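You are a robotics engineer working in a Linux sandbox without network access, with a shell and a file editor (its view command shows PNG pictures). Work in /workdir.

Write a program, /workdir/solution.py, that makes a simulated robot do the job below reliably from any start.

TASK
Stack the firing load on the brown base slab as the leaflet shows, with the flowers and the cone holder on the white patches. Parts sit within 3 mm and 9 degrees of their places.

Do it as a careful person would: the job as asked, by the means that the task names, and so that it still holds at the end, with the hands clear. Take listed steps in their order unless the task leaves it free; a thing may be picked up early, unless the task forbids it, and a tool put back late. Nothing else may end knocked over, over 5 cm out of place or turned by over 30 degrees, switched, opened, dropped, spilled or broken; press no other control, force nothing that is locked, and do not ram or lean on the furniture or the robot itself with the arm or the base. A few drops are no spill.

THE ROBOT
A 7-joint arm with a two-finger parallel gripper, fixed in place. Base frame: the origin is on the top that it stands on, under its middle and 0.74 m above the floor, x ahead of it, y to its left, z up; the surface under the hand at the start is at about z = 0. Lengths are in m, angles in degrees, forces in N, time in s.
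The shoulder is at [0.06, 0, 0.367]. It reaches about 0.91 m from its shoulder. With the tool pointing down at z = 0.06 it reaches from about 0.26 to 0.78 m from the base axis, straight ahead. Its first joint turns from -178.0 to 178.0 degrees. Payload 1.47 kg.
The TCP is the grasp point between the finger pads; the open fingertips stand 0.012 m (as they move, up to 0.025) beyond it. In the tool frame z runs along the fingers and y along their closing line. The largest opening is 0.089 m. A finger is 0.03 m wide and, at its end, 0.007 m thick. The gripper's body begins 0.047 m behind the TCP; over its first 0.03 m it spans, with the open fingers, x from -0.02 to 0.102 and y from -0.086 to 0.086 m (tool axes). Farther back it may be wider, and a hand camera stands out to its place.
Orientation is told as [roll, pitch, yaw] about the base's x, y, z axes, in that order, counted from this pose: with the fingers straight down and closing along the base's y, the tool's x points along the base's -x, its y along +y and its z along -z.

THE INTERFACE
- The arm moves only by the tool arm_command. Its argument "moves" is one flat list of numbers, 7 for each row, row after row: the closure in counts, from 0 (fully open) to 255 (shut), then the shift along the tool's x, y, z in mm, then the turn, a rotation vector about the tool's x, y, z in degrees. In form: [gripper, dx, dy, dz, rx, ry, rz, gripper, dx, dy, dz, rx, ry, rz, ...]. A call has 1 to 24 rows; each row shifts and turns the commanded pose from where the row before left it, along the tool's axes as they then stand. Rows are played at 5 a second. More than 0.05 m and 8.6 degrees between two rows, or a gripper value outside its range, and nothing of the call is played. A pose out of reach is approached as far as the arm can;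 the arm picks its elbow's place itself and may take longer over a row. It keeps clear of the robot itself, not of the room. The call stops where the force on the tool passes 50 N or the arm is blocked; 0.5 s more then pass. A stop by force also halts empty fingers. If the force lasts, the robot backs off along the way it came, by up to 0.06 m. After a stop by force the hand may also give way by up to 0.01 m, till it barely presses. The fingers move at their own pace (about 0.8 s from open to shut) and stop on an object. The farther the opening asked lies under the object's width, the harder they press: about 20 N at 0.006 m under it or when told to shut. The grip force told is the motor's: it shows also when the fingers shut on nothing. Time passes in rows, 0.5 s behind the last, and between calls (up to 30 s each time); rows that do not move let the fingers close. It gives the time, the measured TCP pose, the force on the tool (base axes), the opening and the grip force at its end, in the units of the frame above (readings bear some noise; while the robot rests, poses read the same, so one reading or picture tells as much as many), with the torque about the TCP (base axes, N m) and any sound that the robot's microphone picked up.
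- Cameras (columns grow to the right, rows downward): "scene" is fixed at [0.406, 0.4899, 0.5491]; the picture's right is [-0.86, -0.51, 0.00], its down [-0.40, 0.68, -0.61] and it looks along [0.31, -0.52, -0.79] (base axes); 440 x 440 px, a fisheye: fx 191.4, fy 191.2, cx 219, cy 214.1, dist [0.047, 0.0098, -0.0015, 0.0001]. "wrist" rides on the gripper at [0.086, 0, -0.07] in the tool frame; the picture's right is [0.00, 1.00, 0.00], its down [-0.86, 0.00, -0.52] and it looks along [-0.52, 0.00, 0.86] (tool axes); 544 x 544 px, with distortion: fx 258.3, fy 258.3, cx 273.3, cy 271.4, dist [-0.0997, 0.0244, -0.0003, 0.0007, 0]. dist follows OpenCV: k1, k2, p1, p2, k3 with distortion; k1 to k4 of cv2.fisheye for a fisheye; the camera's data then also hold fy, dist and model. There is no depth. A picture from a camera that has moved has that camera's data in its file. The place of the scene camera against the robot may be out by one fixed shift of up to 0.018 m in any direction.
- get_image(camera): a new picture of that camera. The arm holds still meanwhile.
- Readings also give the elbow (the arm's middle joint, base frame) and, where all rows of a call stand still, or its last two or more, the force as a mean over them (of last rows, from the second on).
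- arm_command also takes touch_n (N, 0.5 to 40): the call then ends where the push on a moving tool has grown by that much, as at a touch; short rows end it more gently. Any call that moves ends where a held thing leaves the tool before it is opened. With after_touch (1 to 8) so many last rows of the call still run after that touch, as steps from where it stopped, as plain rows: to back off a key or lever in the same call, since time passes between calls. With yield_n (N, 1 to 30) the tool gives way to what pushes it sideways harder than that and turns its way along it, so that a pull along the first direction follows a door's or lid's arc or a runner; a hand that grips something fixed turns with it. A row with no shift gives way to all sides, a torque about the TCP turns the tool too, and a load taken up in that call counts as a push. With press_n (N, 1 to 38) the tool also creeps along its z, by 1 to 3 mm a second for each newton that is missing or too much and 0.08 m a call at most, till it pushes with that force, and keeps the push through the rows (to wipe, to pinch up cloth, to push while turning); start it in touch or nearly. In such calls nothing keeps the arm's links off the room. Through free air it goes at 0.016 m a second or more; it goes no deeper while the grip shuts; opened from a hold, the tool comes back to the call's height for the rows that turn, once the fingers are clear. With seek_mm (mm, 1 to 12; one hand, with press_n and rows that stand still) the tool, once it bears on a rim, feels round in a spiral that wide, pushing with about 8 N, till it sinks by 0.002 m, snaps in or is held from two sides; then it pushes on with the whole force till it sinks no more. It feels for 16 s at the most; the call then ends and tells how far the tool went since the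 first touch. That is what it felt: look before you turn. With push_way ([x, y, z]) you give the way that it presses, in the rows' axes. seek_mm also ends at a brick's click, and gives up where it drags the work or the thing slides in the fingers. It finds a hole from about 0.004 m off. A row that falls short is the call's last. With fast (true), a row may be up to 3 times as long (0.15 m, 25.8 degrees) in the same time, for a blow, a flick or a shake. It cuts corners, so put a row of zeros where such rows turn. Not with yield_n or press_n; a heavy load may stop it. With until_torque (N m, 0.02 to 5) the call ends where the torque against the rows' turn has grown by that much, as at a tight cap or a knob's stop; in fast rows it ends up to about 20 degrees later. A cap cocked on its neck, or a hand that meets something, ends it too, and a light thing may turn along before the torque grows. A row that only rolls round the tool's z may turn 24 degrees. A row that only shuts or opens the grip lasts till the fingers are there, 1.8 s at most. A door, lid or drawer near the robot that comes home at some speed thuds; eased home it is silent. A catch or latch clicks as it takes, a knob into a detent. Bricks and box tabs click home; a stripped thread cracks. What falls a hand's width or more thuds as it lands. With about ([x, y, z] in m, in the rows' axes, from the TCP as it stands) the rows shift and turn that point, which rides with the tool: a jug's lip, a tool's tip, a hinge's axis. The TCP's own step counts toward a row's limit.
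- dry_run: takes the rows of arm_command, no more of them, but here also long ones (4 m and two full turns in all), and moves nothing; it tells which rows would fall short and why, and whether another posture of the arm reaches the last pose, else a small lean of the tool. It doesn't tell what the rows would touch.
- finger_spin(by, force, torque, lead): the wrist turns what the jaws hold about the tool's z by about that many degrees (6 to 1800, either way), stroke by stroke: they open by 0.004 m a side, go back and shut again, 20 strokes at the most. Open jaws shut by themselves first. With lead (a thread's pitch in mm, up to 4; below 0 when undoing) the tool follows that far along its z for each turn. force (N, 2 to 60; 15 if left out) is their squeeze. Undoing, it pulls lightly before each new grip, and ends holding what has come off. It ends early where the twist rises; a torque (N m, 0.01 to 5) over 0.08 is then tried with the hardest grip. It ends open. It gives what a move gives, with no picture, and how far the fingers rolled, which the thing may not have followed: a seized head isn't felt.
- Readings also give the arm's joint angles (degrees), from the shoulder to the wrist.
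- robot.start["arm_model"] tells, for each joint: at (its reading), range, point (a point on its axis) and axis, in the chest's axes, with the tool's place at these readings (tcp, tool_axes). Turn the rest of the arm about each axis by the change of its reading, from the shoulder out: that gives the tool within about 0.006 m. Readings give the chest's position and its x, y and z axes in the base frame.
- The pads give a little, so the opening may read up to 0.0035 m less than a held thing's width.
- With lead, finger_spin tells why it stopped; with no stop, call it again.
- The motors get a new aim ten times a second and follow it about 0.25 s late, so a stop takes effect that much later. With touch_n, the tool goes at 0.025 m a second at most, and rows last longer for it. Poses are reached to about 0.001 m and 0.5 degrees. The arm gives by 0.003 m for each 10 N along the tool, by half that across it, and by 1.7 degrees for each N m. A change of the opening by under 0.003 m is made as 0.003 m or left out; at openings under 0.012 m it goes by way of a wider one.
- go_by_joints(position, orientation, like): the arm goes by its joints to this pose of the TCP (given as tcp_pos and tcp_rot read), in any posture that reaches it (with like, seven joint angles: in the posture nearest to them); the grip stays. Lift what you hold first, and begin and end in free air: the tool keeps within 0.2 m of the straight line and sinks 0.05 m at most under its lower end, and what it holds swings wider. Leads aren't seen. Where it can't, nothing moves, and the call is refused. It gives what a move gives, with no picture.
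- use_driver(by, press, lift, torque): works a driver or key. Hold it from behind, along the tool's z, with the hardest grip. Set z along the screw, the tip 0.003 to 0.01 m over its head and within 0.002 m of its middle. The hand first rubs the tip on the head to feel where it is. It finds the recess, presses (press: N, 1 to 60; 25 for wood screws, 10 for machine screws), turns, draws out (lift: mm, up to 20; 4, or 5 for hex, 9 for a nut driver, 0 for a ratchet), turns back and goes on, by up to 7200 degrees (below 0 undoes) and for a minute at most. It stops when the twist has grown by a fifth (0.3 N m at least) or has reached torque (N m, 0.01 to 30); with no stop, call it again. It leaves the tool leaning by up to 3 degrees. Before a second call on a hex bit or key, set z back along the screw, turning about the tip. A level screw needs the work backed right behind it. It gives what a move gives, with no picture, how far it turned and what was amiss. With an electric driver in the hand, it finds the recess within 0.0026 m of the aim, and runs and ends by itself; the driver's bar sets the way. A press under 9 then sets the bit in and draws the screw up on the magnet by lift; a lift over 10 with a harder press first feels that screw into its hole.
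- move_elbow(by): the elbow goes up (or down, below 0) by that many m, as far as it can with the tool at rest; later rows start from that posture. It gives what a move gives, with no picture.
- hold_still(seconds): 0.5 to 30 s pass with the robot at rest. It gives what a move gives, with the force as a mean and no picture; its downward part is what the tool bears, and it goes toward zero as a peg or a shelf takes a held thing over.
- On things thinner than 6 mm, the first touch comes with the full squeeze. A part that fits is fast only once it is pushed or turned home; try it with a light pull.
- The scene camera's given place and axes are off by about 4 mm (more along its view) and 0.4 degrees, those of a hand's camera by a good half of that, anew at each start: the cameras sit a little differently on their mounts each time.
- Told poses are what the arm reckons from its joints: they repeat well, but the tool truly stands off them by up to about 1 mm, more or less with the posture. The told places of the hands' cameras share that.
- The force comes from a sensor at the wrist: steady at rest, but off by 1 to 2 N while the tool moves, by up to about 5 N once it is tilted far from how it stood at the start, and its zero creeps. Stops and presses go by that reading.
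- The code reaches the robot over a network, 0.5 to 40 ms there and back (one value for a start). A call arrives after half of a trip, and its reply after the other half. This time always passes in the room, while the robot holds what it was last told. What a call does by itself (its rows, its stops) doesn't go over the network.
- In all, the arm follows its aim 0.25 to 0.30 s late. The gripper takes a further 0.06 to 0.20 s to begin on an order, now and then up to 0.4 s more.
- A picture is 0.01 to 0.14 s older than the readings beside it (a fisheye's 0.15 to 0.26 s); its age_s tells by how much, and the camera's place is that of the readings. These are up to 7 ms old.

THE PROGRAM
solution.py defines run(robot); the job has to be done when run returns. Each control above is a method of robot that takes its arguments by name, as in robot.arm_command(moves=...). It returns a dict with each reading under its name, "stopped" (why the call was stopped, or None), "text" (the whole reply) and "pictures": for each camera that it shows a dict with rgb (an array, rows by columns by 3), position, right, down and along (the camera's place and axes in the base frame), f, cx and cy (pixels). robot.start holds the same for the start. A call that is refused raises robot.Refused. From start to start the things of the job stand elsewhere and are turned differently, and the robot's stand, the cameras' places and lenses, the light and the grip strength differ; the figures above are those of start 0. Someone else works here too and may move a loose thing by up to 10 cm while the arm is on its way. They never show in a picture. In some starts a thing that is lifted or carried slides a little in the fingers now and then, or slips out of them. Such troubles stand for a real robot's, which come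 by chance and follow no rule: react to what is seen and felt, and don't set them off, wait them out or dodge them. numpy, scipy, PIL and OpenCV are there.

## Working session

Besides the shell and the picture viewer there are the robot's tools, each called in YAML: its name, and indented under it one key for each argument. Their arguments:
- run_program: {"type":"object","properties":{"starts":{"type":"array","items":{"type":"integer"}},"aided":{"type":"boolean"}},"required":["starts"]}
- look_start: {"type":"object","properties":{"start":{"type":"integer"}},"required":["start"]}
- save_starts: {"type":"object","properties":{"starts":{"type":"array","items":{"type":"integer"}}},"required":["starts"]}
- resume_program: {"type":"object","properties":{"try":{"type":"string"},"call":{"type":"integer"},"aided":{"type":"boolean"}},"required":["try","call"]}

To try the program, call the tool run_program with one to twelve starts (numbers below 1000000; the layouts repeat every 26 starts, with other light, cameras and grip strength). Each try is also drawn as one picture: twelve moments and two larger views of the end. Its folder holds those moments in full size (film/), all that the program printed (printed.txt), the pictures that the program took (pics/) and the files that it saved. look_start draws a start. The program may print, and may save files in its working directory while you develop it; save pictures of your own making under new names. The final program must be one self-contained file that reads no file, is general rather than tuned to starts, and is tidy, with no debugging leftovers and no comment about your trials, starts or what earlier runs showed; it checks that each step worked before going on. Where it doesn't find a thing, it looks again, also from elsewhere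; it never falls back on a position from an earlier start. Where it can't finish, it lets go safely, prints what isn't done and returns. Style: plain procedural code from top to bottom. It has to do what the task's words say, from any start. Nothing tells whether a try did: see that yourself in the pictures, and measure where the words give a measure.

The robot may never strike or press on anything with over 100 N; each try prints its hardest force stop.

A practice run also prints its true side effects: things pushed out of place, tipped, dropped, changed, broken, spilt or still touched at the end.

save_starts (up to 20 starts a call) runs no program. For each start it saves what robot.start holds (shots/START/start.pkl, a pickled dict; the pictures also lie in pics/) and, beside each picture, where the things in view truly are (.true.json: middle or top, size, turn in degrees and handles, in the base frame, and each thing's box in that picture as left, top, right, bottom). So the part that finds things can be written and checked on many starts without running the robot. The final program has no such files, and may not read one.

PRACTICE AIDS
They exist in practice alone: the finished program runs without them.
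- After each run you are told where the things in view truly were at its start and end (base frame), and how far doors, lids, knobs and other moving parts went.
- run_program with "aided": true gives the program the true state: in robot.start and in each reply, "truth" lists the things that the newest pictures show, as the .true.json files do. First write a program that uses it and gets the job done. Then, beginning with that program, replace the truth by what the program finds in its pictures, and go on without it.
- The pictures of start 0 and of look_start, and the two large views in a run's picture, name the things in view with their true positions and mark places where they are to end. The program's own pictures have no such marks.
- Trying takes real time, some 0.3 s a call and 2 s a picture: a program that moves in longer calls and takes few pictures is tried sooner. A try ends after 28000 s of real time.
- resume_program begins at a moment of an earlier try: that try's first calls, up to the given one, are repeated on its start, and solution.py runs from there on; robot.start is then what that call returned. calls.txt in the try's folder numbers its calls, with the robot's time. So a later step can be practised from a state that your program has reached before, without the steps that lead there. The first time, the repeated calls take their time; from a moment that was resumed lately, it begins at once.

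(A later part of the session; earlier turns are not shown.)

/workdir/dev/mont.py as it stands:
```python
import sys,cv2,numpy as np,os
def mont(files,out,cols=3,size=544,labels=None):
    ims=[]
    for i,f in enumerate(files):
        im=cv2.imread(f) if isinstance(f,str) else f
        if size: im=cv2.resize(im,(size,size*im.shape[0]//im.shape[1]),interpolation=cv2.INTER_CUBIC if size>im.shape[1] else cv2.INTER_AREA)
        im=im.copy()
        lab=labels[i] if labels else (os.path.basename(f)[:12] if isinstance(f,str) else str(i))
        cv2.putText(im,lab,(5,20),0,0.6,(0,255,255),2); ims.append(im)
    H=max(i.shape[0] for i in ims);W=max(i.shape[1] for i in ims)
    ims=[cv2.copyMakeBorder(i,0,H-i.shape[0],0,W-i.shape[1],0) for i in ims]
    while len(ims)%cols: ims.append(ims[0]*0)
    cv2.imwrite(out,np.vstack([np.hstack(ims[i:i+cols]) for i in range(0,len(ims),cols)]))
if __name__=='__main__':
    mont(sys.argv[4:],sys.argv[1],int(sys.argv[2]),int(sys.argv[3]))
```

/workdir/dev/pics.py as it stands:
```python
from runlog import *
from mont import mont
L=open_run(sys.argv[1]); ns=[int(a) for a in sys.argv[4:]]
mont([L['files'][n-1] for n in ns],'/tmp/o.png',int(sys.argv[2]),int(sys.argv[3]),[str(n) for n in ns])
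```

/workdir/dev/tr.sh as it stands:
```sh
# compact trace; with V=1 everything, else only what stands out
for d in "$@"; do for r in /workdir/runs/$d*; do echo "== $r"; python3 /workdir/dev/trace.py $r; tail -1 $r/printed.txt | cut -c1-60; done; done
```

run_program:
  starts: [49,26,27,28,29,30,31,32,33,34,35,36]
  aided: true

```text
start 49: the program ran to its end; ended at 648 s after 430 calls; force stops 0; side effects: none; picture: runs/032_start49/film.png
truly, at the start (base frame, m): kiln base slab middle [0.703, -0.069, 0.026], turned -139.0 degrees; tall kiln prop middle [0.39, -0.039, 0.056], turned -134.0 degrees; tall kiln prop middle [0.35, 0.046, 0.056], turned 135.0 degrees; tall kiln prop middle [0.407, 0.184, 0.056], turned -30.0 degrees; kiln shelf board middle [0.861, -0.171, 0.029], turned 135.0 degrees; short kiln prop middle [0.564, -0.038, 0.047], turned -34.0 degrees; short kiln prop middle [0.377, 0.238, 0.047], turned 93.0 degrees; short kiln prop middle [0.365, 0.125, 0.047], turned -158.0 degrees; kiln shelf board middle [0.745, -0.288, 0.029], turned 135.0 degrees; unfired rose middle [0.46, 0.157, 0.03], turned 135.0 degrees; unfired dahlia middle [0.418, 0.285, 0.028], turned -37.0 degrees; unfired peony middle [0.552, -0.151, 0.03], turned -102.0 degrees; cone holder middle [0.628, 0.099, 0.02], turned -41.0 degrees; green firing cone middle [0.479, 0.253, 0.041], turned 135.0 degrees; white firing cone middle [0.578, 0.154, 0.041], turned 135.0 degrees; blue firing cone middle [0.529, 0.204, 0.041], turned 135.0 degrees
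truly, at the end (base frame, m): kiln base slab middle [0.703, -0.069, 0.026], turned -139.0 degrees; tall kiln prop middle [0.736, -0.108, 0.074], turned -56.0 degrees; tall kiln prop middle [0.618, -0.081, 0.074], turned -137.0 degrees; tall kiln prop middle [0.727, 0.013, 0.074], turned 58.0 degrees; kiln shelf board middle [0.704, -0.07, 0.105], turned -139.0 degrees; short kiln prop middle [0.736, -0.107, 0.144], turned 59.0 degrees; short kiln prop middle [0.619, -0.081, 0.144], turned -111.0 degrees; short kiln prop middle [0.728, 0.013, 0.144], turned -31.0 degrees; kiln shelf board middle [0.704, -0.069, 0.166], turned -139.0 degrees; unfired rose middle [0.68, -0.126, 0.048], turned -141.0 degrees; unfired dahlia middle [0.757, -0.048, 0.125], turned 55.0 degrees; cone holder middle [0.677, -0.036, 0.038], turned -139.0 degrees; green firing cone middle [0.699, -0.018, 0.063], turned -139.0 degrees; white firing cone middle [0.676, -0.037, 0.063], turned -139.0 degrees; blue firing cone middle [0.655, -0.056, 0.063], turned -139.0 degrees; kiln ware board middle [0.626, -0.053, 0.012], turned 135.0 degrees
calls 430 pics 81 914s {'arm_command': 409, 'go_by_joints': 190, 'hold_still': 77, 'get_image': 61}

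start 26: the program ran to its end; ended at 667 s after 453 calls; force stops 0; side effects: none; picture: runs/032_start26/film.png
truly, at the start (base frame, m): kiln base slab middle [0.562, -0.016, 0.026], turned -43.0 degrees; tall kiln prop middle [0.482, -0.117, 0.056], turned -102.0 degrees; tall kiln prop middle [0.348, 0.187, 0.056], turned 81.0 degrees; tall kiln prop middle [0.295, 0.234, 0.056], turned -99.0 degrees; kiln shelf board middle [0.791, -0.1, 0.029], turned 135.0 degrees; short kiln prop middle [0.282, 0.081, 0.047], turned -109.0 degrees; short kiln prop middle [0.387, 0.404, 0.047], turned -93.0 degrees; short kiln prop middle [0.259, 0.141, 0.047], turned -28.0 degrees; kiln shelf board middle [0.674, -0.217, 0.029], turned 135.0 degrees; unfired rose middle [0.389, 0.227, 0.03], turned 135.0 degrees; unfired dahlia middle [0.308, 0.326, 0.028], turned 4.0 degrees; unfired peony middle [0.577, 0.199, 0.03], turned -107.0 degrees; cone holder middle [0.633, 0.096, 0.02], turned 135.0 degrees; green firing cone middle [0.408, 0.324, 0.041], turned 135.0 degrees; white firing cone middle [0.507, 0.225, 0.041], turned 135.0 degrees; blue firing cone middle [0.458, 0.274, 0.041], turned 135.0 degrees
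truly, at the end (base frame, m): kiln base slab middle [0.562, -0.016, 0.026], turned -43.0 degrees; tall kiln prop middle [0.597, 0.021, 0.074], turned 67.0 degrees; tall kiln prop middle [0.478, -0.002, 0.074], turned -103.0 degrees; kiln shelf board middle [0.563, -0.016, 0.166], turned -43.0 degrees; short kiln prop middle [0.597, 0.021, 0.144], turned 97.0 degrees; short kiln prop middle [0.478, -0.001, 0.144], turned 152.0 degrees; kiln shelf board middle [0.563, -0.015, 0.105], turned -43.0 degrees; unfired rose middle [0.622, -0.033, 0.048], turned -5.0 degrees; unfired dahlia middle [0.535, 0.034, 0.125], turned -32.0 degrees; cone holder middle [0.534, -0.048, 0.038], turned -43.0 degrees; blue firing cone middle [0.556, -0.068, 0.063], turned -42.0 degrees; kiln ware board middle [0.555, 0.018, 0.012], turned 135.0 degrees; firing load leaflet middle [0.373, -0.206, 0.133], turned 135.0 degrees
calls 453 pics 86 944s {'arm_command': 434, 'go_by_joints': 189, 'hold_still': 75, 'get_image': 61}

start 27: the program ran to its end; ended at 763 s after 509 calls; force stops 0; side effects: none; picture: runs/032_start27/film.png
truly, at the start (base frame, m): kiln base slab middle [0.512, -0.17, 0.026], turned 65.0 degrees; tall kiln prop middle [0.603, 0.112, 0.056], turned 15.0 degrees; tall kiln prop middle [0.783, -0.044, 0.056], turned 140.0 degrees; tall kiln prop middle [0.709, 0.126, 0.056], turned -143.0 degrees; kiln shelf board middle [0.395, -0.437, 0.029], turned 45.0 degrees; short kiln prop middle [0.684, -0.194, 0.047], turned -35.0 degrees; short kiln prop middle [0.665, 0.021, 0.047], turned 45.0 degrees; short kiln prop middle [0.691, 0.06, 0.047], turned -159.0 degrees; kiln shelf board middle [0.278, -0.32, 0.029], turned 45.0 degrees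; unfired rose middle [0.722, -0.035, 0.03], turned 45.0 degrees; unfired dahlia middle [0.823, 0.051, 0.028], turned -90.0 degrees; unfired peony middle [0.661, -0.095, 0.03], turned 45.0 degrees; cone holder middle [0.59, -0.279, 0.02], turned 45.0 degrees; firing load leaflet middle [0.312, 0.0, 0.133], turned 45.0 degrees; rubber stamp middle [0.15, 0.43, 0.179], turned 45.0 degrees
truly, at the end (base frame, m): kiln base slab middle [0.512, -0.17, 0.026], turned 65.0 degrees; tall kiln prop middle [0.525, -0.255, 0.074], turned -163.0 degrees; tall kiln prop middle [0.467, -0.149, 0.074], turned 148.0 degrees; kiln shelf board middle [0.513, -0.17, 0.105], turned 65.0 degrees; short kiln prop middle [0.468, -0.149, 0.144], turned 0.0 degrees; short kiln prop middle [0.525, -0.255, 0.144], turned -100.0 degrees; kiln shelf board middle [0.513, -0.17, 0.166], turned 65.0 degrees; unfired rose middle [0.509, -0.108, 0.048], turned 131.0 degrees; unfired dahlia middle [0.473, -0.211, 0.125], turned -98.0 degrees; unfired peony middle [0.52, -0.113, 0.127], turned 65.0 degrees; cone holder middle [0.55, -0.187, 0.038], turned 65.0 degrees; blue firing cone middle [0.561, -0.16, 0.063], turned 65.0 degrees; kiln ware board middle [0.513, -0.202, 0.012], turned 45.0 degrees; firing load leaflet middle [0.312, 0.0, 0.133], turned 45.0 degrees
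calls 509 pics 93 1060s {'arm_command': 506, 'go_by_joints': 202, 'hold_still': 94, 'get_image': 65}

start 28: the program ran to its end; ended at 851 s after 609 calls; force stops 0; side effects: none; picture: runs/032_start28/film.png
truly, at the start (base frame, m): kiln base slab middle [0.628, -0.076, 0.026], turned 142.0 degrees; tall kiln prop middle [0.509, -0.128, 0.056], turned 27.0 degrees; tall kiln prop middle [0.441, 0.303, 0.056], turned 140.0 degrees; tall kiln prop middle [0.293, 0.175, 0.056], turned -116.0 degrees; kiln shelf board middle [0.855, -0.172, 0.029], turned 135.0 degrees; short kiln prop middle [0.263, -0.002, 0.013], turned -50.0 degrees; short kiln prop middle [0.348, 0.089, 0.047], turned -2.0 degrees; short kiln prop middle [0.389, 0.144, 0.047], turned -120.0 degrees; kiln shelf board middle [0.738, -0.288, 0.029], turned 135.0 degrees; unfired rose middle [0.442, 0.174, 0.03], turned -135.0 degrees; unfired dahlia middle [0.381, 0.223, 0.028], turned -80.0 degrees; unfired peony middle [0.516, 0.133, 0.03], turned -131.0 degrees; cone holder middle [0.643, 0.088, 0.02], turned 159.0 degrees; green firing cone middle [0.477, 0.255, 0.041], turned 135.0 degrees; white firing cone middle [0.575, 0.155, 0.041], turned 135.0 degrees; blue firing cone middle [0.526, 0.205, 0.041], turned 135.0 degrees
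truly, at the end (base frame, m): kiln base slab middle [0.628, -0.076, 0.026], turned 142.0 degrees; tall kiln prop middle [0.598, -0.116, 0.074], turned 24.0 degrees; kiln shelf board middle [0.629, -0.077, 0.105], turned 142.0 degrees; short kiln prop middle [0.714, -0.084, 0.144], turned 21.0 degrees; short kiln prop middle [0.598, -0.116, 0.144], turned -113.0 degrees; kiln shelf board middle [0.628, -0.077, 0.166], turned 142.0 degrees; unfired rose middle [0.568, -0.064, 0.048], turned -47.0 degrees; cone holder middle [0.654, -0.043, 0.038], turned 142.0 degrees; blue firing cone middle [0.631, -0.026, 0.063], turned 142.0 degrees; kiln ware board middle [0.621, -0.052, 0.012], turned 135.0 degrees; firing load leaflet middle [0.418, -0.258, 0.133], turned 137.0 degrees
calls 609 pics 115 1173s {'arm_command': 559, 'go_by_joints': 221, 'hold_still': 104, 'get_image': 76}

start 29: the program ran to its end; ended at 1555 s after 1000 calls; force stops 0; side effects: none; picture: runs/032_start29/film.png
truly, at the start (base frame, m): kiln base slab middle [0.612, -0.067, 0.026], turned 135.0 degrees; tall kiln prop middle [0.644, -0.215, 0.056], turned 89.0 degrees; tall kiln prop middle [0.35, 0.046, 0.056], turned 135.0 degrees; tall kiln prop middle [0.322, 0.099, 0.056], turned 94.0 degrees; kiln shelf board middle [0.861, -0.171, 0.029], turned 135.0 degrees; short kiln prop middle [0.564, -0.209, 0.047], turned 122.0 degrees; short kiln prop middle [0.431, 0.126, 0.047], turned -163.0 degrees; short kiln prop middle [0.37, 0.149, 0.047], turned 160.0 degrees; kiln shelf board middle [0.745, -0.288, 0.029], turned 135.0 degrees; unfired rose middle [0.454, 0.318, 0.03], turned 139.0 degrees; unfired dahlia middle [0.476, 0.18, 0.028], turned -39.0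 degrees; unfired peony middle [0.259, 0.219, 0.021], turned 93.0 degrees; cone holder middle [0.69, 0.043, 0.02], turned -158.0 degrees; green firing cone middle [0.479, 0.253, 0.041], turned 135.0 degrees; white firing cone middle [0.578, 0.154, 0.041], turned 135.0 degrees; blue firing cone middle [0.529, 0.204, 0.041], turned 135.0 degrees
truly, at the end (base frame, m): kiln base slab middle [0.612, -0.067, 0.026], turned 135.0 degrees; tall kiln prop middle [0.576, -0.102, 0.074], turned 90.0 degrees; tall kiln prop middle [0.696, -0.085, 0.074], turned -56.0 degrees; tall kiln prop middle [0.594, 0.018, 0.074], turned 38.0 degrees; kiln shelf board middle [0.783, -0.27, 0.038], turned 156.0 degrees; short kiln prop middle [0.564, -0.209, 0.047], turned 122.0 degrees; short kiln prop middle [0.431, 0.126, 0.047], turned -163.0 degrees; short kiln prop middle [0.37, 0.149, 0.047], turned 160.0 degrees; kiln shelf board middle [0.745, -0.288, 0.029], turned 135.0 degrees; unfired rose middle [0.552, -0.047, 0.048], turned 158.0 degrees; unfired dahlia middle [0.476, 0.18, 0.028], turned -39.0 degrees; unfired peony middle [0.259, 0.219, 0.021], turned 93.0 degrees; cone holder middle [0.641, -0.037, 0.038], turned 135.0 degrees; kiln ware board middle [0.626, -0.053, 0.012], turned 135.0 degrees; firing load leaflet middle [0.425, -0.258, 0.133], turned 133.0 degrees
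Setback: the rose slipped out of the fingers
Setback: the board slipped out of the fingers
Setback: the board is not where it was seen
Setback: the board is not where it was seen
Setback: no board is to be seen
Setback: the arm finds no way
Setback: the board is not where it was seen
Setback: no board is to be seen
Setback: the board is not where it was seen
Setback: the board is not where it was seen
Setback: the board is not where it was seen
Setback: the board is not where it was seen
Setback: the board is not where it was seen
Setback: the board is not where it was seen
calls 1001 pics 272 1788s {'arm_command': 315, 'go_by_joints': 666, 'hold_still': 205, 'get_image': 183}

start 30: the program ran to its end; ended at 1718 s after 1000 calls; force stops 0; side effects: none; picture: runs/032_start30/film.png
truly, at the start (base frame, m): kiln base slab middle [0.448, -0.341, 0.026], turned 91.0 degrees; tall kiln prop middle [0.569, -0.195, 0.056], turned 166.0 degrees; tall kiln prop middle [0.384, -0.036, 0.056], turned 171.0 degrees; tall kiln prop middle [0.317, 0.063, 0.056], turned 22.0 degrees; kiln shelf board middle [0.556, -0.589, 0.029], turned 91.0 degrees; short kiln prop middle [0.255, -0.074, 0.012], turned 92.0 degrees; short kiln prop middle [0.494, 0.061, 0.047], turned 179.0 degrees; short kiln prop middle [0.455, 0.051, 0.047], turned -3.0 degrees; kiln shelf board middle [0.391, -0.592, 0.029], turned 91.0 degrees; unfired rose middle [0.455, -0.045, 0.03], turned -94.0 degrees; unfired dahlia middle [0.571, 0.042, 0.028], turned -111.0 degrees; unfired peony middle [0.322, -0.4, 0.03], turned 174.0 degrees; cone holder middle [0.569, -0.431, 0.02], turned 60.0 degrees; green firing cone middle [0.575, -0.018, 0.041], turned 91.0 degrees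; white firing cone middle [0.577, -0.158, 0.041], turned 91.0 degrees; blue firing cone middle [0.576, -0.088, 0.041], turned 91.0 degrees
truly, at the end (base frame, m): kiln base slab middle [0.448, -0.341, 0.026], turned 91.0 degrees; tall kiln prop middle [0.399, -0.342, 0.074], turned 171.0 degrees; tall kiln prop middle [0.497, -0.413, 0.074], turned -118.0 degrees; tall kiln prop middle [0.494, -0.268, 0.074], turned 99.0 degrees; kiln shelf board middle [0.449, -0.342, 0.105], turned 91.0 degrees; short kiln prop middle [0.398, -0.343, 0.144], turned 76.0 degrees; short kiln prop middle [0.497, -0.412, 0.144], turned 172.0 degrees; short kiln prop middle [0.306, -0.304, 0.026], turned 33.0 degrees; kiln shelf board middle [0.592, -0.28, 0.023], turned 104.0 degrees; unfired rose middle [0.42, -0.287, 0.048], turned -76.0 degrees; unfired dahlia middle [0.431, -0.395, 0.125], turned -138.0 degrees; unfired peony middle [0.429, -0.289, 0.127], turned 174.0 degrees; green firing cone middle [0.491, -0.369, 0.063], turned 91.0 degrees; firing load leaflet middle [0.179, -0.345, 0.133], turned 91.0 degrees; kiln ware board middle [0.468, -0.34, 0.012], turned 91.0 degrees
Setback: the board slipped out of the fingers
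Setback: no short prop is to be seen
Setback: no short prop is to be seen
Setback: no short prop is to be seen
Setback: no short prop is to be seen
Setback: no short prop is to be seen
Setback: the arm finds no way
calls 1001 pics 219 4235s {'arm_command': 727, 'go_by_joints': 672, 'hold_still': 187, 'get_image': 141}

start 31: the program ran to its end; ended at 1606 s after 1000 calls; force stops 0; side effects: none; picture: runs/032_start31/film.png
truly, at the start (base frame, m): kiln base slab middle [0.54, 0.008, 0.026], turned 134.0 degrees; tall kiln prop middle [0.352, 0.157, 0.056], turned 3.0 degrees; tall kiln prop middle [0.183, 0.206, 0.056], turned 120.0 degrees; tall kiln prop middle [0.221, 0.187, 0.056], turned 134.0 degrees; kiln shelf board middle [0.787, -0.1, 0.029], turned 134.0 degrees; short kiln prop middle [0.206, 0.091, 0.012], turned 135.0 degrees; short kiln prop middle [0.306, 0.206, 0.047], turned 65.0 degrees; short kiln prop middle [0.275, 0.239, 0.047], turned 134.0 degrees; kiln shelf board middle [0.669, -0.215, 0.029], turned 134.0 degrees; unfired rose middle [0.392, 0.234, 0.03], turned 134.0 degrees; unfired dahlia middle [0.357, 0.374, 0.028], turned 159.0 degrees; unfired peony middle [0.428, -0.038, 0.03], turned -32.0 degrees; cone holder middle [0.667, 0.057, 0.02], turned 168.0 degrees; green firing cone middle [0.413, 0.331, 0.041], turned 134.0 degrees; white firing cone middle [0.51, 0.23, 0.041], turned 134.0 degrees; blue firing cone middle [0.462, 0.28, 0.041], turned 134.0 degrees
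truly, at the end (base frame, m): kiln base slab middle [0.54, 0.008, 0.026], turned 134.0 degrees; tall kiln prop middle [0.504, -0.026, 0.074], turned -3.0 degrees; kiln shelf board middle [0.787, -0.1, 0.029], turned 134.0 degrees; short kiln prop middle [0.206, 0.091, 0.012], turned 135.0 degrees; short kiln prop middle [0.306, 0.206, 0.047], turned 65.0 degrees; short kiln prop middle [0.505, -0.026, 0.144], turned 145.0 degrees; kiln shelf board middle [0.541, 0.009, 0.105], turned 134.0 degrees; unfired rose middle [0.481, 0.029, 0.048], turned -172.0 degrees; unfired dahlia middle [0.565, -0.043, 0.125], turned 169.0 degrees; unfired peony middle [0.49, 0.035, 0.127], turned 73.0 degrees; kiln ware board middle [0.554, 0.022, 0.012], turned 134.0 degrees; firing load leaflet middle [0.362, -0.199, 0.133], turned 134.0 degrees
Setback: the peony is not where it was seen
Setback: the peony is not where it was seen
Setback: the peony is not where it was seen
Setback: the peony is not where it was seen
Setback: the peony is not where it was seen
Setback: the peony is not where it was seen
Setback: the peony is not where it was seen
Setback: the peony is not where it was seen
Setback: the peony is not where it was seen
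Setback: the peony is not where it was seen
Setback: the fingers missed the peony
Setback: the short prop is not where it was seen
Setback: the short prop is not where it was seen
calls 1001 pics 244 3795s {'arm_command': 549, 'go_by_joints': 705, 'hold_still': 208, 'get_image': 167}

start 32: the program ran to its end; ended at 727 s after 491 calls; force stops 0; side effects: none; picture: runs/032_start32/film.png
truly, at the start (base frame, m): kiln base slab middle [0.593, -0.042, 0.026], turned -58.0 degrees; tall kiln prop middle [0.438, -0.075, 0.056], turned -60.0 degrees; tall kiln prop middle [0.491, 0.294, 0.056], turned -136.0 degrees; tall kiln prop middle [0.372, 0.266, 0.056], turned -163.0 degrees; kiln shelf board middle [0.861, -0.171, 0.029], turned 135.0 degrees; short kiln prop middle [0.709, -0.143, 0.047], turned -137.0 degrees; short kiln prop middle [0.331, 0.112, 0.047], turned -15.0 degrees; short kiln prop middle [0.414, 0.3, 0.047], turned 156.0 degrees; kiln shelf board middle [0.745, -0.288, 0.029], turned 135.0 degrees; unfired rose middle [0.475, 0.177, 0.03], turned 31.0 degrees; unfired dahlia middle [0.298, 0.193, 0.028], turned 9.0 degrees; unfired peony middle [0.431, 0.059, 0.03], turned -19.0 degrees; cone holder middle [0.717, -0.001, 0.02], turned -46.0 degrees; green firing cone middle [0.479, 0.253, 0.041], turned 135.0 degrees; white firing cone middle [0.578, 0.154, 0.041], turned 135.0 degrees; blue firing cone middle [0.529, 0.204, 0.041], turned 135.0 degrees
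truly, at the end (base frame, m): kiln base slab middle [0.593, -0.042, 0.026], turned -58.0 degrees; tall kiln prop middle [0.515, -0.006, 0.074], turned 14.0 degrees; kiln shelf board middle [0.593, -0.043, 0.105], turned -58.0 degrees; short kiln prop middle [0.515, -0.006, 0.144], turned 168.0 degrees; short kiln prop middle [0.636, -0.016, 0.144], turned -36.0 degrees; kiln shelf board middle [0.593, -0.042, 0.166], turned -58.0 degrees; unfired rose middle [0.645, -0.074, 0.048], turned -123.0 degrees; unfired dahlia middle [0.58, 0.013, 0.125], turned -177.0 degrees; cone holder middle [0.556, -0.065, 0.038], turned -58.0 degrees; blue firing cone middle [0.572, -0.089, 0.063], turned -58.0 degrees; kiln ware board middle [0.626, -0.053, 0.012], turned 135.0 degrees; firing load leaflet middle [0.477, -0.315, 0.133], turned 132.0 degrees
calls 491 pics 88 1017s {'arm_command': 471, 'go_by_joints': 216, 'hold_still': 87, 'get_image': 62}

start 33: the program ran to its end; ended at 735 s after 525 calls; force stops 0; side effects: none; picture: runs/032_start33/film.png
truly, at the start (base frame, m): kiln base slab middle [0.61, -0.065, 0.026], turned 135.0 degrees; tall kiln prop middle [0.638, 0.137, 0.056], turned 156.0 degrees; tall kiln prop middle [0.269, 0.147, 0.056], turned -41.0 degrees; tall kiln prop middle [0.344, 0.138, 0.056], turned 44.0 degrees; kiln shelf board middle [0.86, -0.169, 0.029], turned 135.0 degrees; short kiln prop middle [0.547, 0.237, 0.047], turned 150.0 degrees; short kiln prop middle [0.33, 0.05, 0.047], turned 10.0 degrees; short kiln prop middle [0.336, 0.217, 0.047], turned 79.0 degrees; kiln shelf board middle [0.744, -0.285, 0.029], turned 135.0 degrees; unfired rose middle [0.458, 0.158, 0.03], turned 135.0 degrees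; unfired dahlia middle [0.426, 0.301, 0.028], turned -137.0 degrees; unfired peony middle [0.563, -0.192, 0.03], turned 38.0 degrees; cone holder middle [0.75, -0.027, 0.02], turned 151.0 degrees; green firing cone middle [0.477, 0.255, 0.041], turned 135.0 degrees; white firing cone middle [0.577, 0.156, 0.041], turned 135.0 degrees; blue firing cone middle [0.527, 0.205, 0.041], turned 135.0 degrees
truly, at the end (base frame, m): kiln base slab middle [0.61, -0.065, 0.026], turned 135.0 degrees; tall kiln prop middle [0.593, 0.019, 0.074], turned 61.0 degrees; kiln shelf board middle [0.612, -0.065, 0.105], turned 135.0 degrees; short kiln prop middle [0.695, -0.082, 0.144], turned -167.0 degrees; short kiln prop middle [0.593, 0.019, 0.144], turned 38.0 degrees; short kiln prop middle [0.576, -0.1, 0.144], turned 77.0 degrees; kiln shelf board middle [0.611, -0.065, 0.166], turned 135.0 degrees; unfired rose middle [0.553, -0.046, 0.048], turned 116.0 degrees; unfired peony middle [0.561, -0.039, 0.127], turned 26.0 degrees; cone holder middle [0.641, -0.035, 0.038], turned 136.0 degrees; blue firing cone middle [0.619, -0.015, 0.063], turned 135.0 degrees; kiln ware board middle [0.624, -0.051, 0.012], turned 135.0 degrees; firing load leaflet middle [0.405, -0.244, 0.133], turned 132.0 degrees
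Setback: the tall prop slipped out of the fingers
calls 525 pics 99 1040s {'arm_command': 483, 'go_by_joints': 191, 'hold_still': 93, 'get_image': 70}

start 34: the program ran to its end; ended at 827 s after 566 calls; force stops 0; side effects: none; picture: runs/032_start34/film.png
truly, at the start (base frame, m): kiln base slab middle [0.48, 0.385, 0.026], turned 180.0 degrees; tall kiln prop middle [0.255, 0.48, 0.056], turned 67.0 degrees; tall kiln prop middle [0.084, 0.302, 0.056], turned -36.0 degrees; tall kiln prop middle [0.209, 0.422, 0.056], turned 90.0 degrees; kiln shelf board middle [0.73, 0.488, 0.029], turned 180.0 degrees; short kiln prop middle [0.606, 0.469, 0.047], turned 20.0 degrees; short kiln prop middle [0.194, 0.309, 0.047], turned -23.0 degrees; short kiln prop middle [0.203, 0.261, 0.047], turned 32.0 degrees; kiln shelf board middle [0.73, 0.323, 0.029], turned 180.0 degrees; unfired rose middle [0.086, 0.545, 0.03], turned 26.0 degrees; unfired dahlia middle [0.082, 0.43, 0.028], turned -131.0 degrees; unfired peony middle [0.328, 0.46, 0.03], turned -34.0 degrees; cone holder middle [0.48, 0.515, 0.02], turned -180.0 degrees; green firing cone middle [0.16, 0.518, 0.041], turned 180.0 degrees; white firing cone middle [0.3, 0.518, 0.041], turned 180.0 degrees; blue firing cone middle [0.23, 0.518, 0.041], turned 180.0 degrees
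truly, at the end (base frame, m): kiln base slab middle [0.48, 0.385, 0.026], turned 180.0 degrees; tall kiln prop middle [0.409, 0.433, 0.074], turned 59.0 degrees; kiln shelf board middle [0.48, 0.386, 0.105], turned 180.0 degrees; short kiln prop middle [0.552, 0.433, 0.144], turned 61.0 degrees; short kiln prop middle [0.481, 0.336, 0.144], turned 2.0 degrees; short kiln prop middle [0.409, 0.433, 0.144], turned 41.0 degrees; kiln shelf board middle [0.481, 0.386, 0.166], turned 180.0 degrees; unfired rose middle [0.426, 0.357, 0.048], turned 36.0 degrees; unfired peony middle [0.427, 0.368, 0.127], turned -40.0 degrees; cone holder middle [0.481, 0.428, 0.038], turned -180.0 degrees; blue firing cone middle [0.452, 0.428, 0.063], turned 180.0 degrees; kiln ware board middle [0.48, 0.405, 0.012], turned 180.0 degrees; firing load leaflet middle [0.516, 0.113, 0.133], turned 179.0 degrees
calls 566 pics 106 1142s {'arm_command': 550, 'go_by_joints': 199, 'hold_still': 96, 'get_image': 73}

start 35: the program ran to its end; ended at 719 s after 493 calls; force stops 0; side effects: none; picture: runs/032_start35/film.png
truly, at the start (base frame, m): kiln base slab middle [0.43, -0.421, 0.026], turned 90.0 degrees; tall kiln prop middle [0.601, -0.226, 0.056], turned -66.0 degrees; tall kiln prop middle [0.326, -0.028, 0.056], turned -125.0 degrees; tall kiln prop middle [0.36, -0.112, 0.056], turned -96.0 degrees; kiln shelf board middle [0.533, -0.671, 0.029], turned 90.0 degrees; short kiln prop middle [0.299, -0.317, 0.047], turned -95.0 degrees; short kiln prop middle [0.601, -0.151, 0.047], turned -111.0 degrees; short kiln prop middle [0.392, -0.052, 0.047], turned -99.0 degrees; kiln shelf board middle [0.368, -0.671, 0.029], turned 90.0 degrees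; unfired rose middle [0.606, -0.029, 0.03], turned 90.0 degrees; unfired dahlia middle [0.464, -0.081, 0.028], turned 114.0 degrees; unfired peony middle [0.516, -0.002, 0.03], turned -45.0 degrees; cone holder middle [0.559, -0.501, 0.02], turned -47.0 degrees; green firing cone middle [0.563, -0.101, 0.041], turned 90.0 degrees; white firing cone middle [0.563, -0.241, 0.041], turned 90.0 degrees; blue firing cone middle [0.563, -0.171, 0.041], turned 90.0 degrees
truly, at the end (base frame, m): kiln base slab middle [0.43, -0.421, 0.026], turned 90.0 degrees; tall kiln prop middle [0.381, -0.421, 0.074], turned -59.0 degrees; tall kiln prop middle [0.477, -0.35, 0.074], turned -30.0 degrees; kiln shelf board middle [0.431, -0.422, 0.105], turned 90.0 degrees; short kiln prop middle [0.477, -0.35, 0.144], turned -89.0 degrees; short kiln prop middle [0.381, -0.422, 0.144], turned 139.0 degrees; short kiln prop middle [0.478, -0.494, 0.144], turned -44.0 degrees; kiln shelf board middle [0.431, -0.422, 0.166], turned 90.0 degrees; unfired rose middle [0.403, -0.366, 0.048], turned 82.0 degrees; unfired peony middle [0.413, -0.369, 0.127], turned -26.0 degrees; cone holder middle [0.473, -0.421, 0.038], turned 90.0 degrees; blue firing cone middle [0.472, -0.392, 0.063], turned 90.0 degrees; kiln ware board middle [0.45, -0.421, 0.012], turned 90.0 degrees; firing load leaflet middle [0.17, -0.43, 0.133], turned 90.0 degrees
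calls 493 pics 90 1016s {'arm_command': 490, 'go_by_joints': 176, 'hold_still': 80, 'get_image': 64}

start 36: the program ran to its end; ended at 671 s after 461 calls; force stops 0; side effects: none; picture: runs/032_start36/film.png
truly, at the start (base frame, m): kiln base slab middle [0.612, -0.067, 0.026], turned 135.0 degrees; tall kiln prop middle [0.428, -0.035, 0.056], turned 0.0 degrees; tall kiln prop middle [0.278, 0.165, 0.056], turned -4.0 degrees; tall kiln prop middle [0.319, 0.132, 0.056], turned 48.0 degrees; kiln shelf board middle [0.861, -0.171, 0.029], turned 135.0 degrees; short kiln prop middle [0.489, 0.004, 0.047], turned 172.0 degrees; short kiln prop middle [0.407, 0.221, 0.047], turned -123.0 degrees; short kiln prop middle [0.412, 0.294, 0.047], turned -100.0 degrees; kiln shelf board middle [0.745, -0.288, 0.029], turned 135.0 degrees; unfired rose middle [0.46, 0.157, 0.03], turned 135.0 degrees; unfired dahlia middle [0.374, 0.176, 0.028], turned 38.0 degrees; unfired peony middle [0.628, 0.124, 0.03], turned -43.0 degrees; cone holder middle [0.722, -0.008, 0.02], turned -13.0 degrees; green firing cone middle [0.479, 0.253, 0.041], turned 135.0 degrees; white firing cone middle [0.578, 0.154, 0.041], turned 135.0 degrees; blue firing cone middle [0.529, 0.204, 0.041], turned 135.0 degrees
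truly, at the end (base frame, m): kiln base slab middle [0.612, -0.067, 0.026], turned 135.0 degrees; tall kiln prop middle [0.595, 0.017, 0.074], turned 89.0 degrees; kiln shelf board middle [0.613, -0.067, 0.105], turned 135.0 degrees; short kiln prop middle [0.595, 0.017, 0.144], turned -95.0 degrees; short kiln prop middle [0.697, -0.084, 0.144], turned -80.0 degrees; short kiln prop middle [0.577, -0.103, 0.144], turned -103.0 degrees; kiln shelf board middle [0.613, -0.067, 0.166], turned 135.0 degrees; unfired rose middle [0.554, -0.047, 0.048], turned 123.0 degrees; unfired peony middle [0.563, -0.042, 0.127], turned -26.0 degrees; cone holder middle [0.642, -0.037, 0.038], turned 136.0 degrees; blue firing cone middle [0.621, -0.017, 0.063], turned 135.0 degrees; kiln ware board middle [0.626, -0.053, 0.012], turned 135.0 degrees; firing load leaflet middle [0.464, -0.292, 0.133], turned 134.0 degrees
calls 461 pics 88 953s {'arm_command': 442, 'go_by_joints': 179, 'hold_still': 82, 'get_image': 62}
```

```bash
cd /workdir/dev; for s in 49 26 27 28 32 33 34 35 36; do sh tr.sh 032_start$s | grep -v "mount\|^calls" | cut -c1-200; done; python score.py 032
```

```text
== /workdir/runs/032_start49
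44 p13 survey 19
ro C ho
104 p24 green [482 254 41] y-228 p-0; off [-1.5 1.2]
wh bl C ta ta ta C
244 p46 board [861 -173 28] y-225 p-42; off [1.4 0.6]
da pe C sh sh sh C bo
== /workdir/runs/032_start26
43 p13 survey 19
ro C ho
101 p24 green [410 325 41] y-46 p-0; off [1.8 0.6]
122 p27 white [509 226 41] y-45 p-0; off [2.4 1.1]
143 p30 blue [459 276 41] y-46 p-0; off [3.1 0.9]
C ho C ta ta ta C
265 p51 board [673 -217 28] y-225 p-0; hand s0.96 [-0.1 -0.6 -3.7]
da pe C sh sh sh C bo
== /workdir/runs/032_start27
43 p13 survey 19
ro C ho
101 p24 tall [784 -43 56] y-198 p-6; SET DOWN [513.4 -342.6 12.] tilt 0
gr
142 p29 white [722 -155 41] y48 p-0; off [1.5 0.6]
165 p32 blue [771 -105 41] y-134 p-0; off [1.3 -1.1]
C ho C ta ta ta C bo da pe
384 p70 CHECK AGAIN
pe C sh sh
455 p83 short [665 22 47] y56 p-0; gap 4.6 [0.6 -0.1]; gap 4.6 [0.9 -0.2]
C bo
== /workdir/runs/032_start28
43 p13 survey short prop L 0.81 19
ro C ho
100 p24 green [478 257 41] y-227 p-0; off [-2.1 -0.1]
121 p27 white [576 157 41] y-226 p-0; off [-1.4 -0.6]
142 p30 blue [527 207 41] y-226 p-0; off [-1.7 -0.1]
C
170 p35 holder [656 -44 37] y-218 p0; holder s0.34 [3.2 3.6]
190 p38 CHECK holder s0.46 [3.6 3.5]; AGAIN
C
203 p42 holder [657 -39 37] y-218 p0; holder s0.35 [3.1 2.2]
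221 p45 CHECK holder s0.48 [3.4 2.1]; AGAIN
C ho C ta ta ta C
329 p65 board [855 -172 28] y-225 p-36;
365 p73 dahlia [380 224 28] y-140 p-0; gap 2.6 [0.8 -0.7]
385 p76 CHECK AGAIN
da pe C sh sh
504 p98 study short prop s0.82 tilt 91
504 p98 short [263 -2 13] y-140 p30 lying; SET DOWN [515.3 116.3 25.1] tilt 91
534 p103 study short prop s0.83 tilt 90
534 p103 short [482 122 25] y-186 p-48 lying; SET DOWN [529.7 69.9 12.] tilt 0
546 p104 REFUSED go_by_joints it found no way there; nothing moved [24.6 16.6 -0.2 132.5 -67.6 45.5 -45.1]
sh C bo
== /workdir/runs/032_start32
43 p13 survey 19
ro C ho
101 p24 tall [491 295 56] y-133 p-0; SET DOWN [419.8 182.1 12.] tilt 0
gr wh bl C ta ta ta C
259 p48 board [861 -170 28] y-225 p-54;
272 p49 REFUSED go_by_joints it found no way there; nothing moved [-40.1 50.2 0.2 64.1 57.7 72.2 -107.5]
281 p50 REFUSED go_by_joints it found no way there; nothing moved [33.4 -7.8 -0.1 145.8 -103.8 27.2 126.5]
288 p51 REFUSED go_by_joints it found no way there; nothing moved [-20.6 54.3 0. 49.2 34.1 119.3 -137.6]
290 p51 REFUSED go_by_joints it found no way there; nothing moved [-20.6 54.3 0. 49.2 34.1 119.3 -137.6]
da
330 p59 CHECK AGAIN
da pe C sh sh sh C bo
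== /workdir/runs/032_start33
43 p13 survey dahlia 0.47 19
ro C ho C gr wh
151 p32 short [546 237 47] y-124 p-0; SET DOWN [482.1 119.9 12.] tilt 0; gap 11.6 [0.4 -0.]
bl C ho C ta ta ta
276 p51 STOP arm_command stopped in row 1: the held thing left the tool
276 p51 ## Setback: the tall prop slipped out of the fingers
C
303 p59 survey dahlia 0.56 19
ta C
330 p64 board [861 -168 28] y-225 p-42;
da pe C sh sh sh C bo
== /workdir/runs/032_start34
43 p13 survey 19
ro C ho
101 p24 CHECK AGAIN
C ho
132 p31 green [160 521 41] y-179 p-0; off [-1.4 -0.8]
wh
174 p37 tall [255 481 56] y-82 p-0; SET DOWN [269.6 406.1 12.] tilt 0
193 p39 blue [230 520 41] y-181 p-0; off [-1.1 -1.5]
C
221 p44 holder [482 430 37] y-180 p0; holder s0.32 [0.4 4.6]
239 p47 CHECK holder s0.46 [0.7 4.9]; AGAIN
C ho C ta ta ta C
347 p67 short [606 469 47] y-178 p-6; SET DOWN [179.6 426.2 12.] tilt 0
C
372 p71 board [730 488 28] y-172 p-42;
da pe C sh sh
512 p96 short [202 262 47] y-114 p6; off [-0.2 -1.7]
C
539 p101 board [730 323 28] y-180 p-12; off [-1. -1.3]
== /workdir/runs/032_start35
43 p13 survey 19
ro C ho gr
121 p27 tall [601 -225 56] y-173 p-0; SET DOWN [470.4 -199.9 12.] tilt 0
wh
162 p32 short [601 -150 47] y-175 p-0; SET DOWN [460.3 -269.9 12.] tilt 0
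bl C ho C ta ta ta C
303 p55 board [533 -670 28] y-266 p-42;
da pe C sh
419 p77 short [392 -51 47] y-266 p-0; off [-1.5 -0.7]
sh C bo
== /workdir/runs/032_start36
43 p13 survey peony 0.56 19
ro C ho
100 p24 CHECK AGAIN
C ho gr wh bl C ta ta ta C
270 p53 board [861 -171 28] y-225 p-42;
da
340 p67 peony [626 124 30] y-227 p-0; peony s0.83/14 [2.3 0.6]
C sh sh sh C bo
032_start26 ro 0.6 ho 1.3 gr 1.2 wh 1.4 bl 2.0 ta 1.1 ta 0.9 ta 0.6 bo 1.4 da 0.4 pe 1.0 sh 1.1 sh 1.0 sh 0.4 bo 1.0
032_start27 ro 0.8 ho 0.7 gr 1.1 wh 1.8 bl 1.7 ta 0.4 ta 0.6 ta 0.6 bo 1.0 da 0.4 pe 1.7 sh 1.4 sh 0.6 sh 1.2 bo 1.0
032_start28 ro 0.5 ho 0.0 gr 1.1 wh 0.9 bl 0.8 ta 1.1 ta 0.6 ta 0.7 bo 1.4 da 1.6 pe 1.4 sh 1.1 sh 0.6 sh 0.7 bo 1.0
032_start29 ro 1.6 ho 0.8 gr 1.0 wh 0.7 bl 1.0 ta 0.7 ta 0.4 ta 0.9 bo ?? da ?? pe ?? sh ?? sh ?? sh ?? bo ??
032_start30 ro 1.1 ho 1.0 gr 0.7 wh 0.3 bl 0.8 ta 1.0 ta 1.1 ta 0.4 bo 1.4 da 0.3 pe 1.6 sh 1.0 sh 0.6 sh 1.0 bo 1.4z-14
032_start31 ro 1.0 ho 1.2 gr 1.3 wh 0.2 bl 0.2 ta 0.6 ta 0.5 ta 0.5 bo 1.4 da 0.7 pe 0.6 sh 1.2 sh ?? sh ?? bo 1.0z-12
032_start32 ro 1.1 ho 1.6 gr 1.4 wh 1.7 bl 1.1 ta 0.7 ta 0.2 ta 0.4 bo 1.0 da 0.6 pe 0.9 sh 1.0 sh 0.2 sh 0.4 bo 0.0
032_start33 ro 1.7 ho 1.4 gr 1.0 wh 0.7 bl 0.1 ta 1.3 ta 1.0 ta 0.9 bo 2.0 da 1.6 pe 2.1 sh 1.3 sh 0.9 sh 0.9 bo 1.0
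032_start34 ro 1.1 ho 1.3 gr 1.0 wh 0.9 bl 1.5 ta 0.1 ta 0.2 ta 1.2 bo 1.0 da 1.5 pe 1.4 sh 1.5 sh 1.2 sh 1.2 bo 1.4
032_start35 ro 1.0 ho 1.0 gr 1.0 wh 0.2 bl 0.2 ta 1.0 ta 0.0 ta 1.0 bo 1.4 da 1.4 pe 2.2 sh 1.4 sh 1.4 sh 1.0 bo 1.4
032_start36 ro 1.1 ho 0.4 gr 1.0 wh 0.7 bl 0.1 ta 0.8 ta 1.1 ta 0.6 bo 1.0 da 1.6 pe 2.0 sh 0.8 sh 1.1 sh 0.6 bo 1.0
032_start49 ro 0.5 ho 1.8 gr 1.3 wh 0.4 bl 1.2 ta 1.1 ta 0.6 ta 0.8 bo 1.4 da 1.4 pe 2.3 sh 0.4 sh 1.1 sh 1.5 bo 1.0
```

```bash
cd /workdir/dev; sh tr.sh 032_start29 | cut -c1-210 | head -42
```

```text
== /workdir/runs/032_start29
43 p13 mount [-1.41, 0.99, 0.57, 0.07, 0.23, 0.09]
43 p13 survey peony L 0.85 19
ro
63 p17 STOP arm_command stopped in row 3: the held thing left the tool
63 p17 ## Setback: the rose slipped out of the fingers
83 p23 survey rose L 0.94, peony L 0.86 19
97 p26 study rose s0.57 tilt 73
97 p26 rose [425 390 20] y-62 p-36 lying; SET DOWN [391.6 223.2 12.] tilt 0; gap 4.0 [0.5 -0.2]
ro C ho gr wh bl C
244 p50 tall [643 -214 56] y-226 p-0; gap 30.7 [0.8 -0.]; gap 39.5 [-0.6 -0.6]; gap 30.4 [0.8 0.3]
ta ta C
318 p61 board [861 -171 28] y-225 p-42;
330 p62 STOP go_by_joints the held thing left the tool
330 p62 SOUND heard: thud
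330 p62 ## Setback: the board slipped out of the fingers
C
374 p76 survey board 0.36, peony L 0.89 18
C
380 p78 board [785 -272 28] y-204 p-24; board s0.27 [-1.4 -0.2]; REQ ('hold_still', '', [0.7821, -0.2672, 0.1142], [0.4, -0.2, 0.0], 0.0349)
385 p79 ## Setback: the board is not where it was seen
C
428 p93 survey board 0.34, peony L 0.78 18
C
434 p95 board [786 -274 28] y-29 p24; board s0.22 [-1.5 -1.]; REQ ('hold_still', '', [0.7829, -0.2692, 0.1138], [0.4, 0.1, 0.1], 0.0349)
439 p96 ## Setback: the board is not where it was seen
C
482 p110 survey peony L 0.84 17
482 p110 CHECK REQ ('hold_still', '', [0.6078, -0.0805, 0.1986], [0.6, -0.1, -0.7], 0.0349)
488 p112 ## Setback: no board is to be seen
C
518 p121 REFUSED go_by_joints it found no way there; nothing moved [-39.7 -43.5 -0.3 153.8 12.2 77.1 -123.4]
520 p121 REFUSED go_by_joints it found no way there; nothing moved [-39.7 -43.5 -0.3 153.8 12.2 77.1 -123.4]
522 p121 REFUSED go_by_joints it found no way there; nothing moved [-39.7 -43.5 -0.3 153.8 12.2 77.1 -123.4] REQ ('go_by_joints', '', [0.2997, -0.0319, 0.3182], [0.7, -0.2, -0.3], 0.0349)
522 p121 ## Setback: the arm finds no way
C
565 p135 survey board 0.34, peony L 0.92 18
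C
571 p137 board [786 -272 28] y-204 p-36; board s0.32 [-1.3 -0.4]; REQ ('hold_still', '', [0.782, -0.2677, 0.1142], [0.0, 0.1, -0.1], 0.0349)
576 p138 ## Setback: the board is not where it was seen
C
619 p152 survey peony L 0.88 17
```

```bash
cd /workdir/dev; sh tr.sh 032_start31 | cut -c1-200 | grep -v "^C$" | sed -n '2,14p;38,70p'
```

```text
43 p13 mount [-1.29, 0.35, 2.82, -0.15, -0.05, 0.23]
43 p13 survey dahlia 0.57, short prop L 0.52 19
ro C ho gr wh bl C ta ta ta C bo
275 p54 dahlia [357 374 28] y-210 p-0; REQ ('hold_still', '', [0.4277, -0.0318, 0.1514], [-0.3, -0.2, -0.1], 0.062)
311 p60 ## Setback: the peony is not where it was seen
354 p74 survey peony 0.38 18 REQ ('hold_still', '', [0.4281, -0.0324, 0.1512], [-0.2, -0.5, -0.4], 0.062)
368 p77 ## Setback: the peony is not where it was seen
393 p85 survey peony 0.56, short prop L 0.61 19 REQ ('hold_still', '', [0.428, -0.0325, 0.151], [-0.3, -0.1, -0.1], 0.062)
407 p88 ## Setback: the peony is not where it was seen
450 p102 survey 18 REQ ('hold_still', '', [0.429, -0.0322, 0.1508], [-0.2, 0.0, -0.5], 0.062)
464 p105 ## Setback: the peony is not where it was seen
489 p113 survey peony 0.45, short prop L 0.54 19 REQ ('hold_still', '', [0.4284, -0.0324, 0.151], [-0.2, -0.3, -0.8], 0.062)
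503 p116 ## Setback: the peony is not where it was seen
```

```bash
cd /workdir/dev; sh tr.sh 032_start31 | cut -c1-200 | grep -v "^C$" | tail -12; python pics.py 032_start31 3 420 58 59 60 242 243 244
```

```text
698 p171 ## Setback: the peony is not where it was seen
723 p179 survey peony L 0.46, short prop L 0.61 19
737 p182 peony [427 -38 30] y-122 p-12; REQ ('arm_command', '', [0.4254, -0.0407, 0.05], [-0.1, -0.7, -0.9], 0.0)
746 p183 ## Setback: the fingers missed the peony
748 p183 CHECK dahlia s0.56/26 [3.3 2.5]
772 p191 survey peony 0.54, short prop L 0.61 19 REQ ('hold_still', '', [0.5851, -0.0048, 0.2425], [0.2, -0.3, -0.3], 0.0141)
781 p194 ## Setback: the short prop is not where it was seen
806 p202 survey short prop L 0.61 19 REQ ('hold_still', '', [0.5981, -0.0261, 0.2422], [0.4, -0.4, -0.7], 0.0141)
815 p205 ## Setback: the short prop is not where it was seen
840 p213 survey peony 0.59, short prop L 0.50 19
da pe C da pe C pe C sh sh
calls 1001 pics 244 3795s {'arm_command': 549, 'go_by_joints
```

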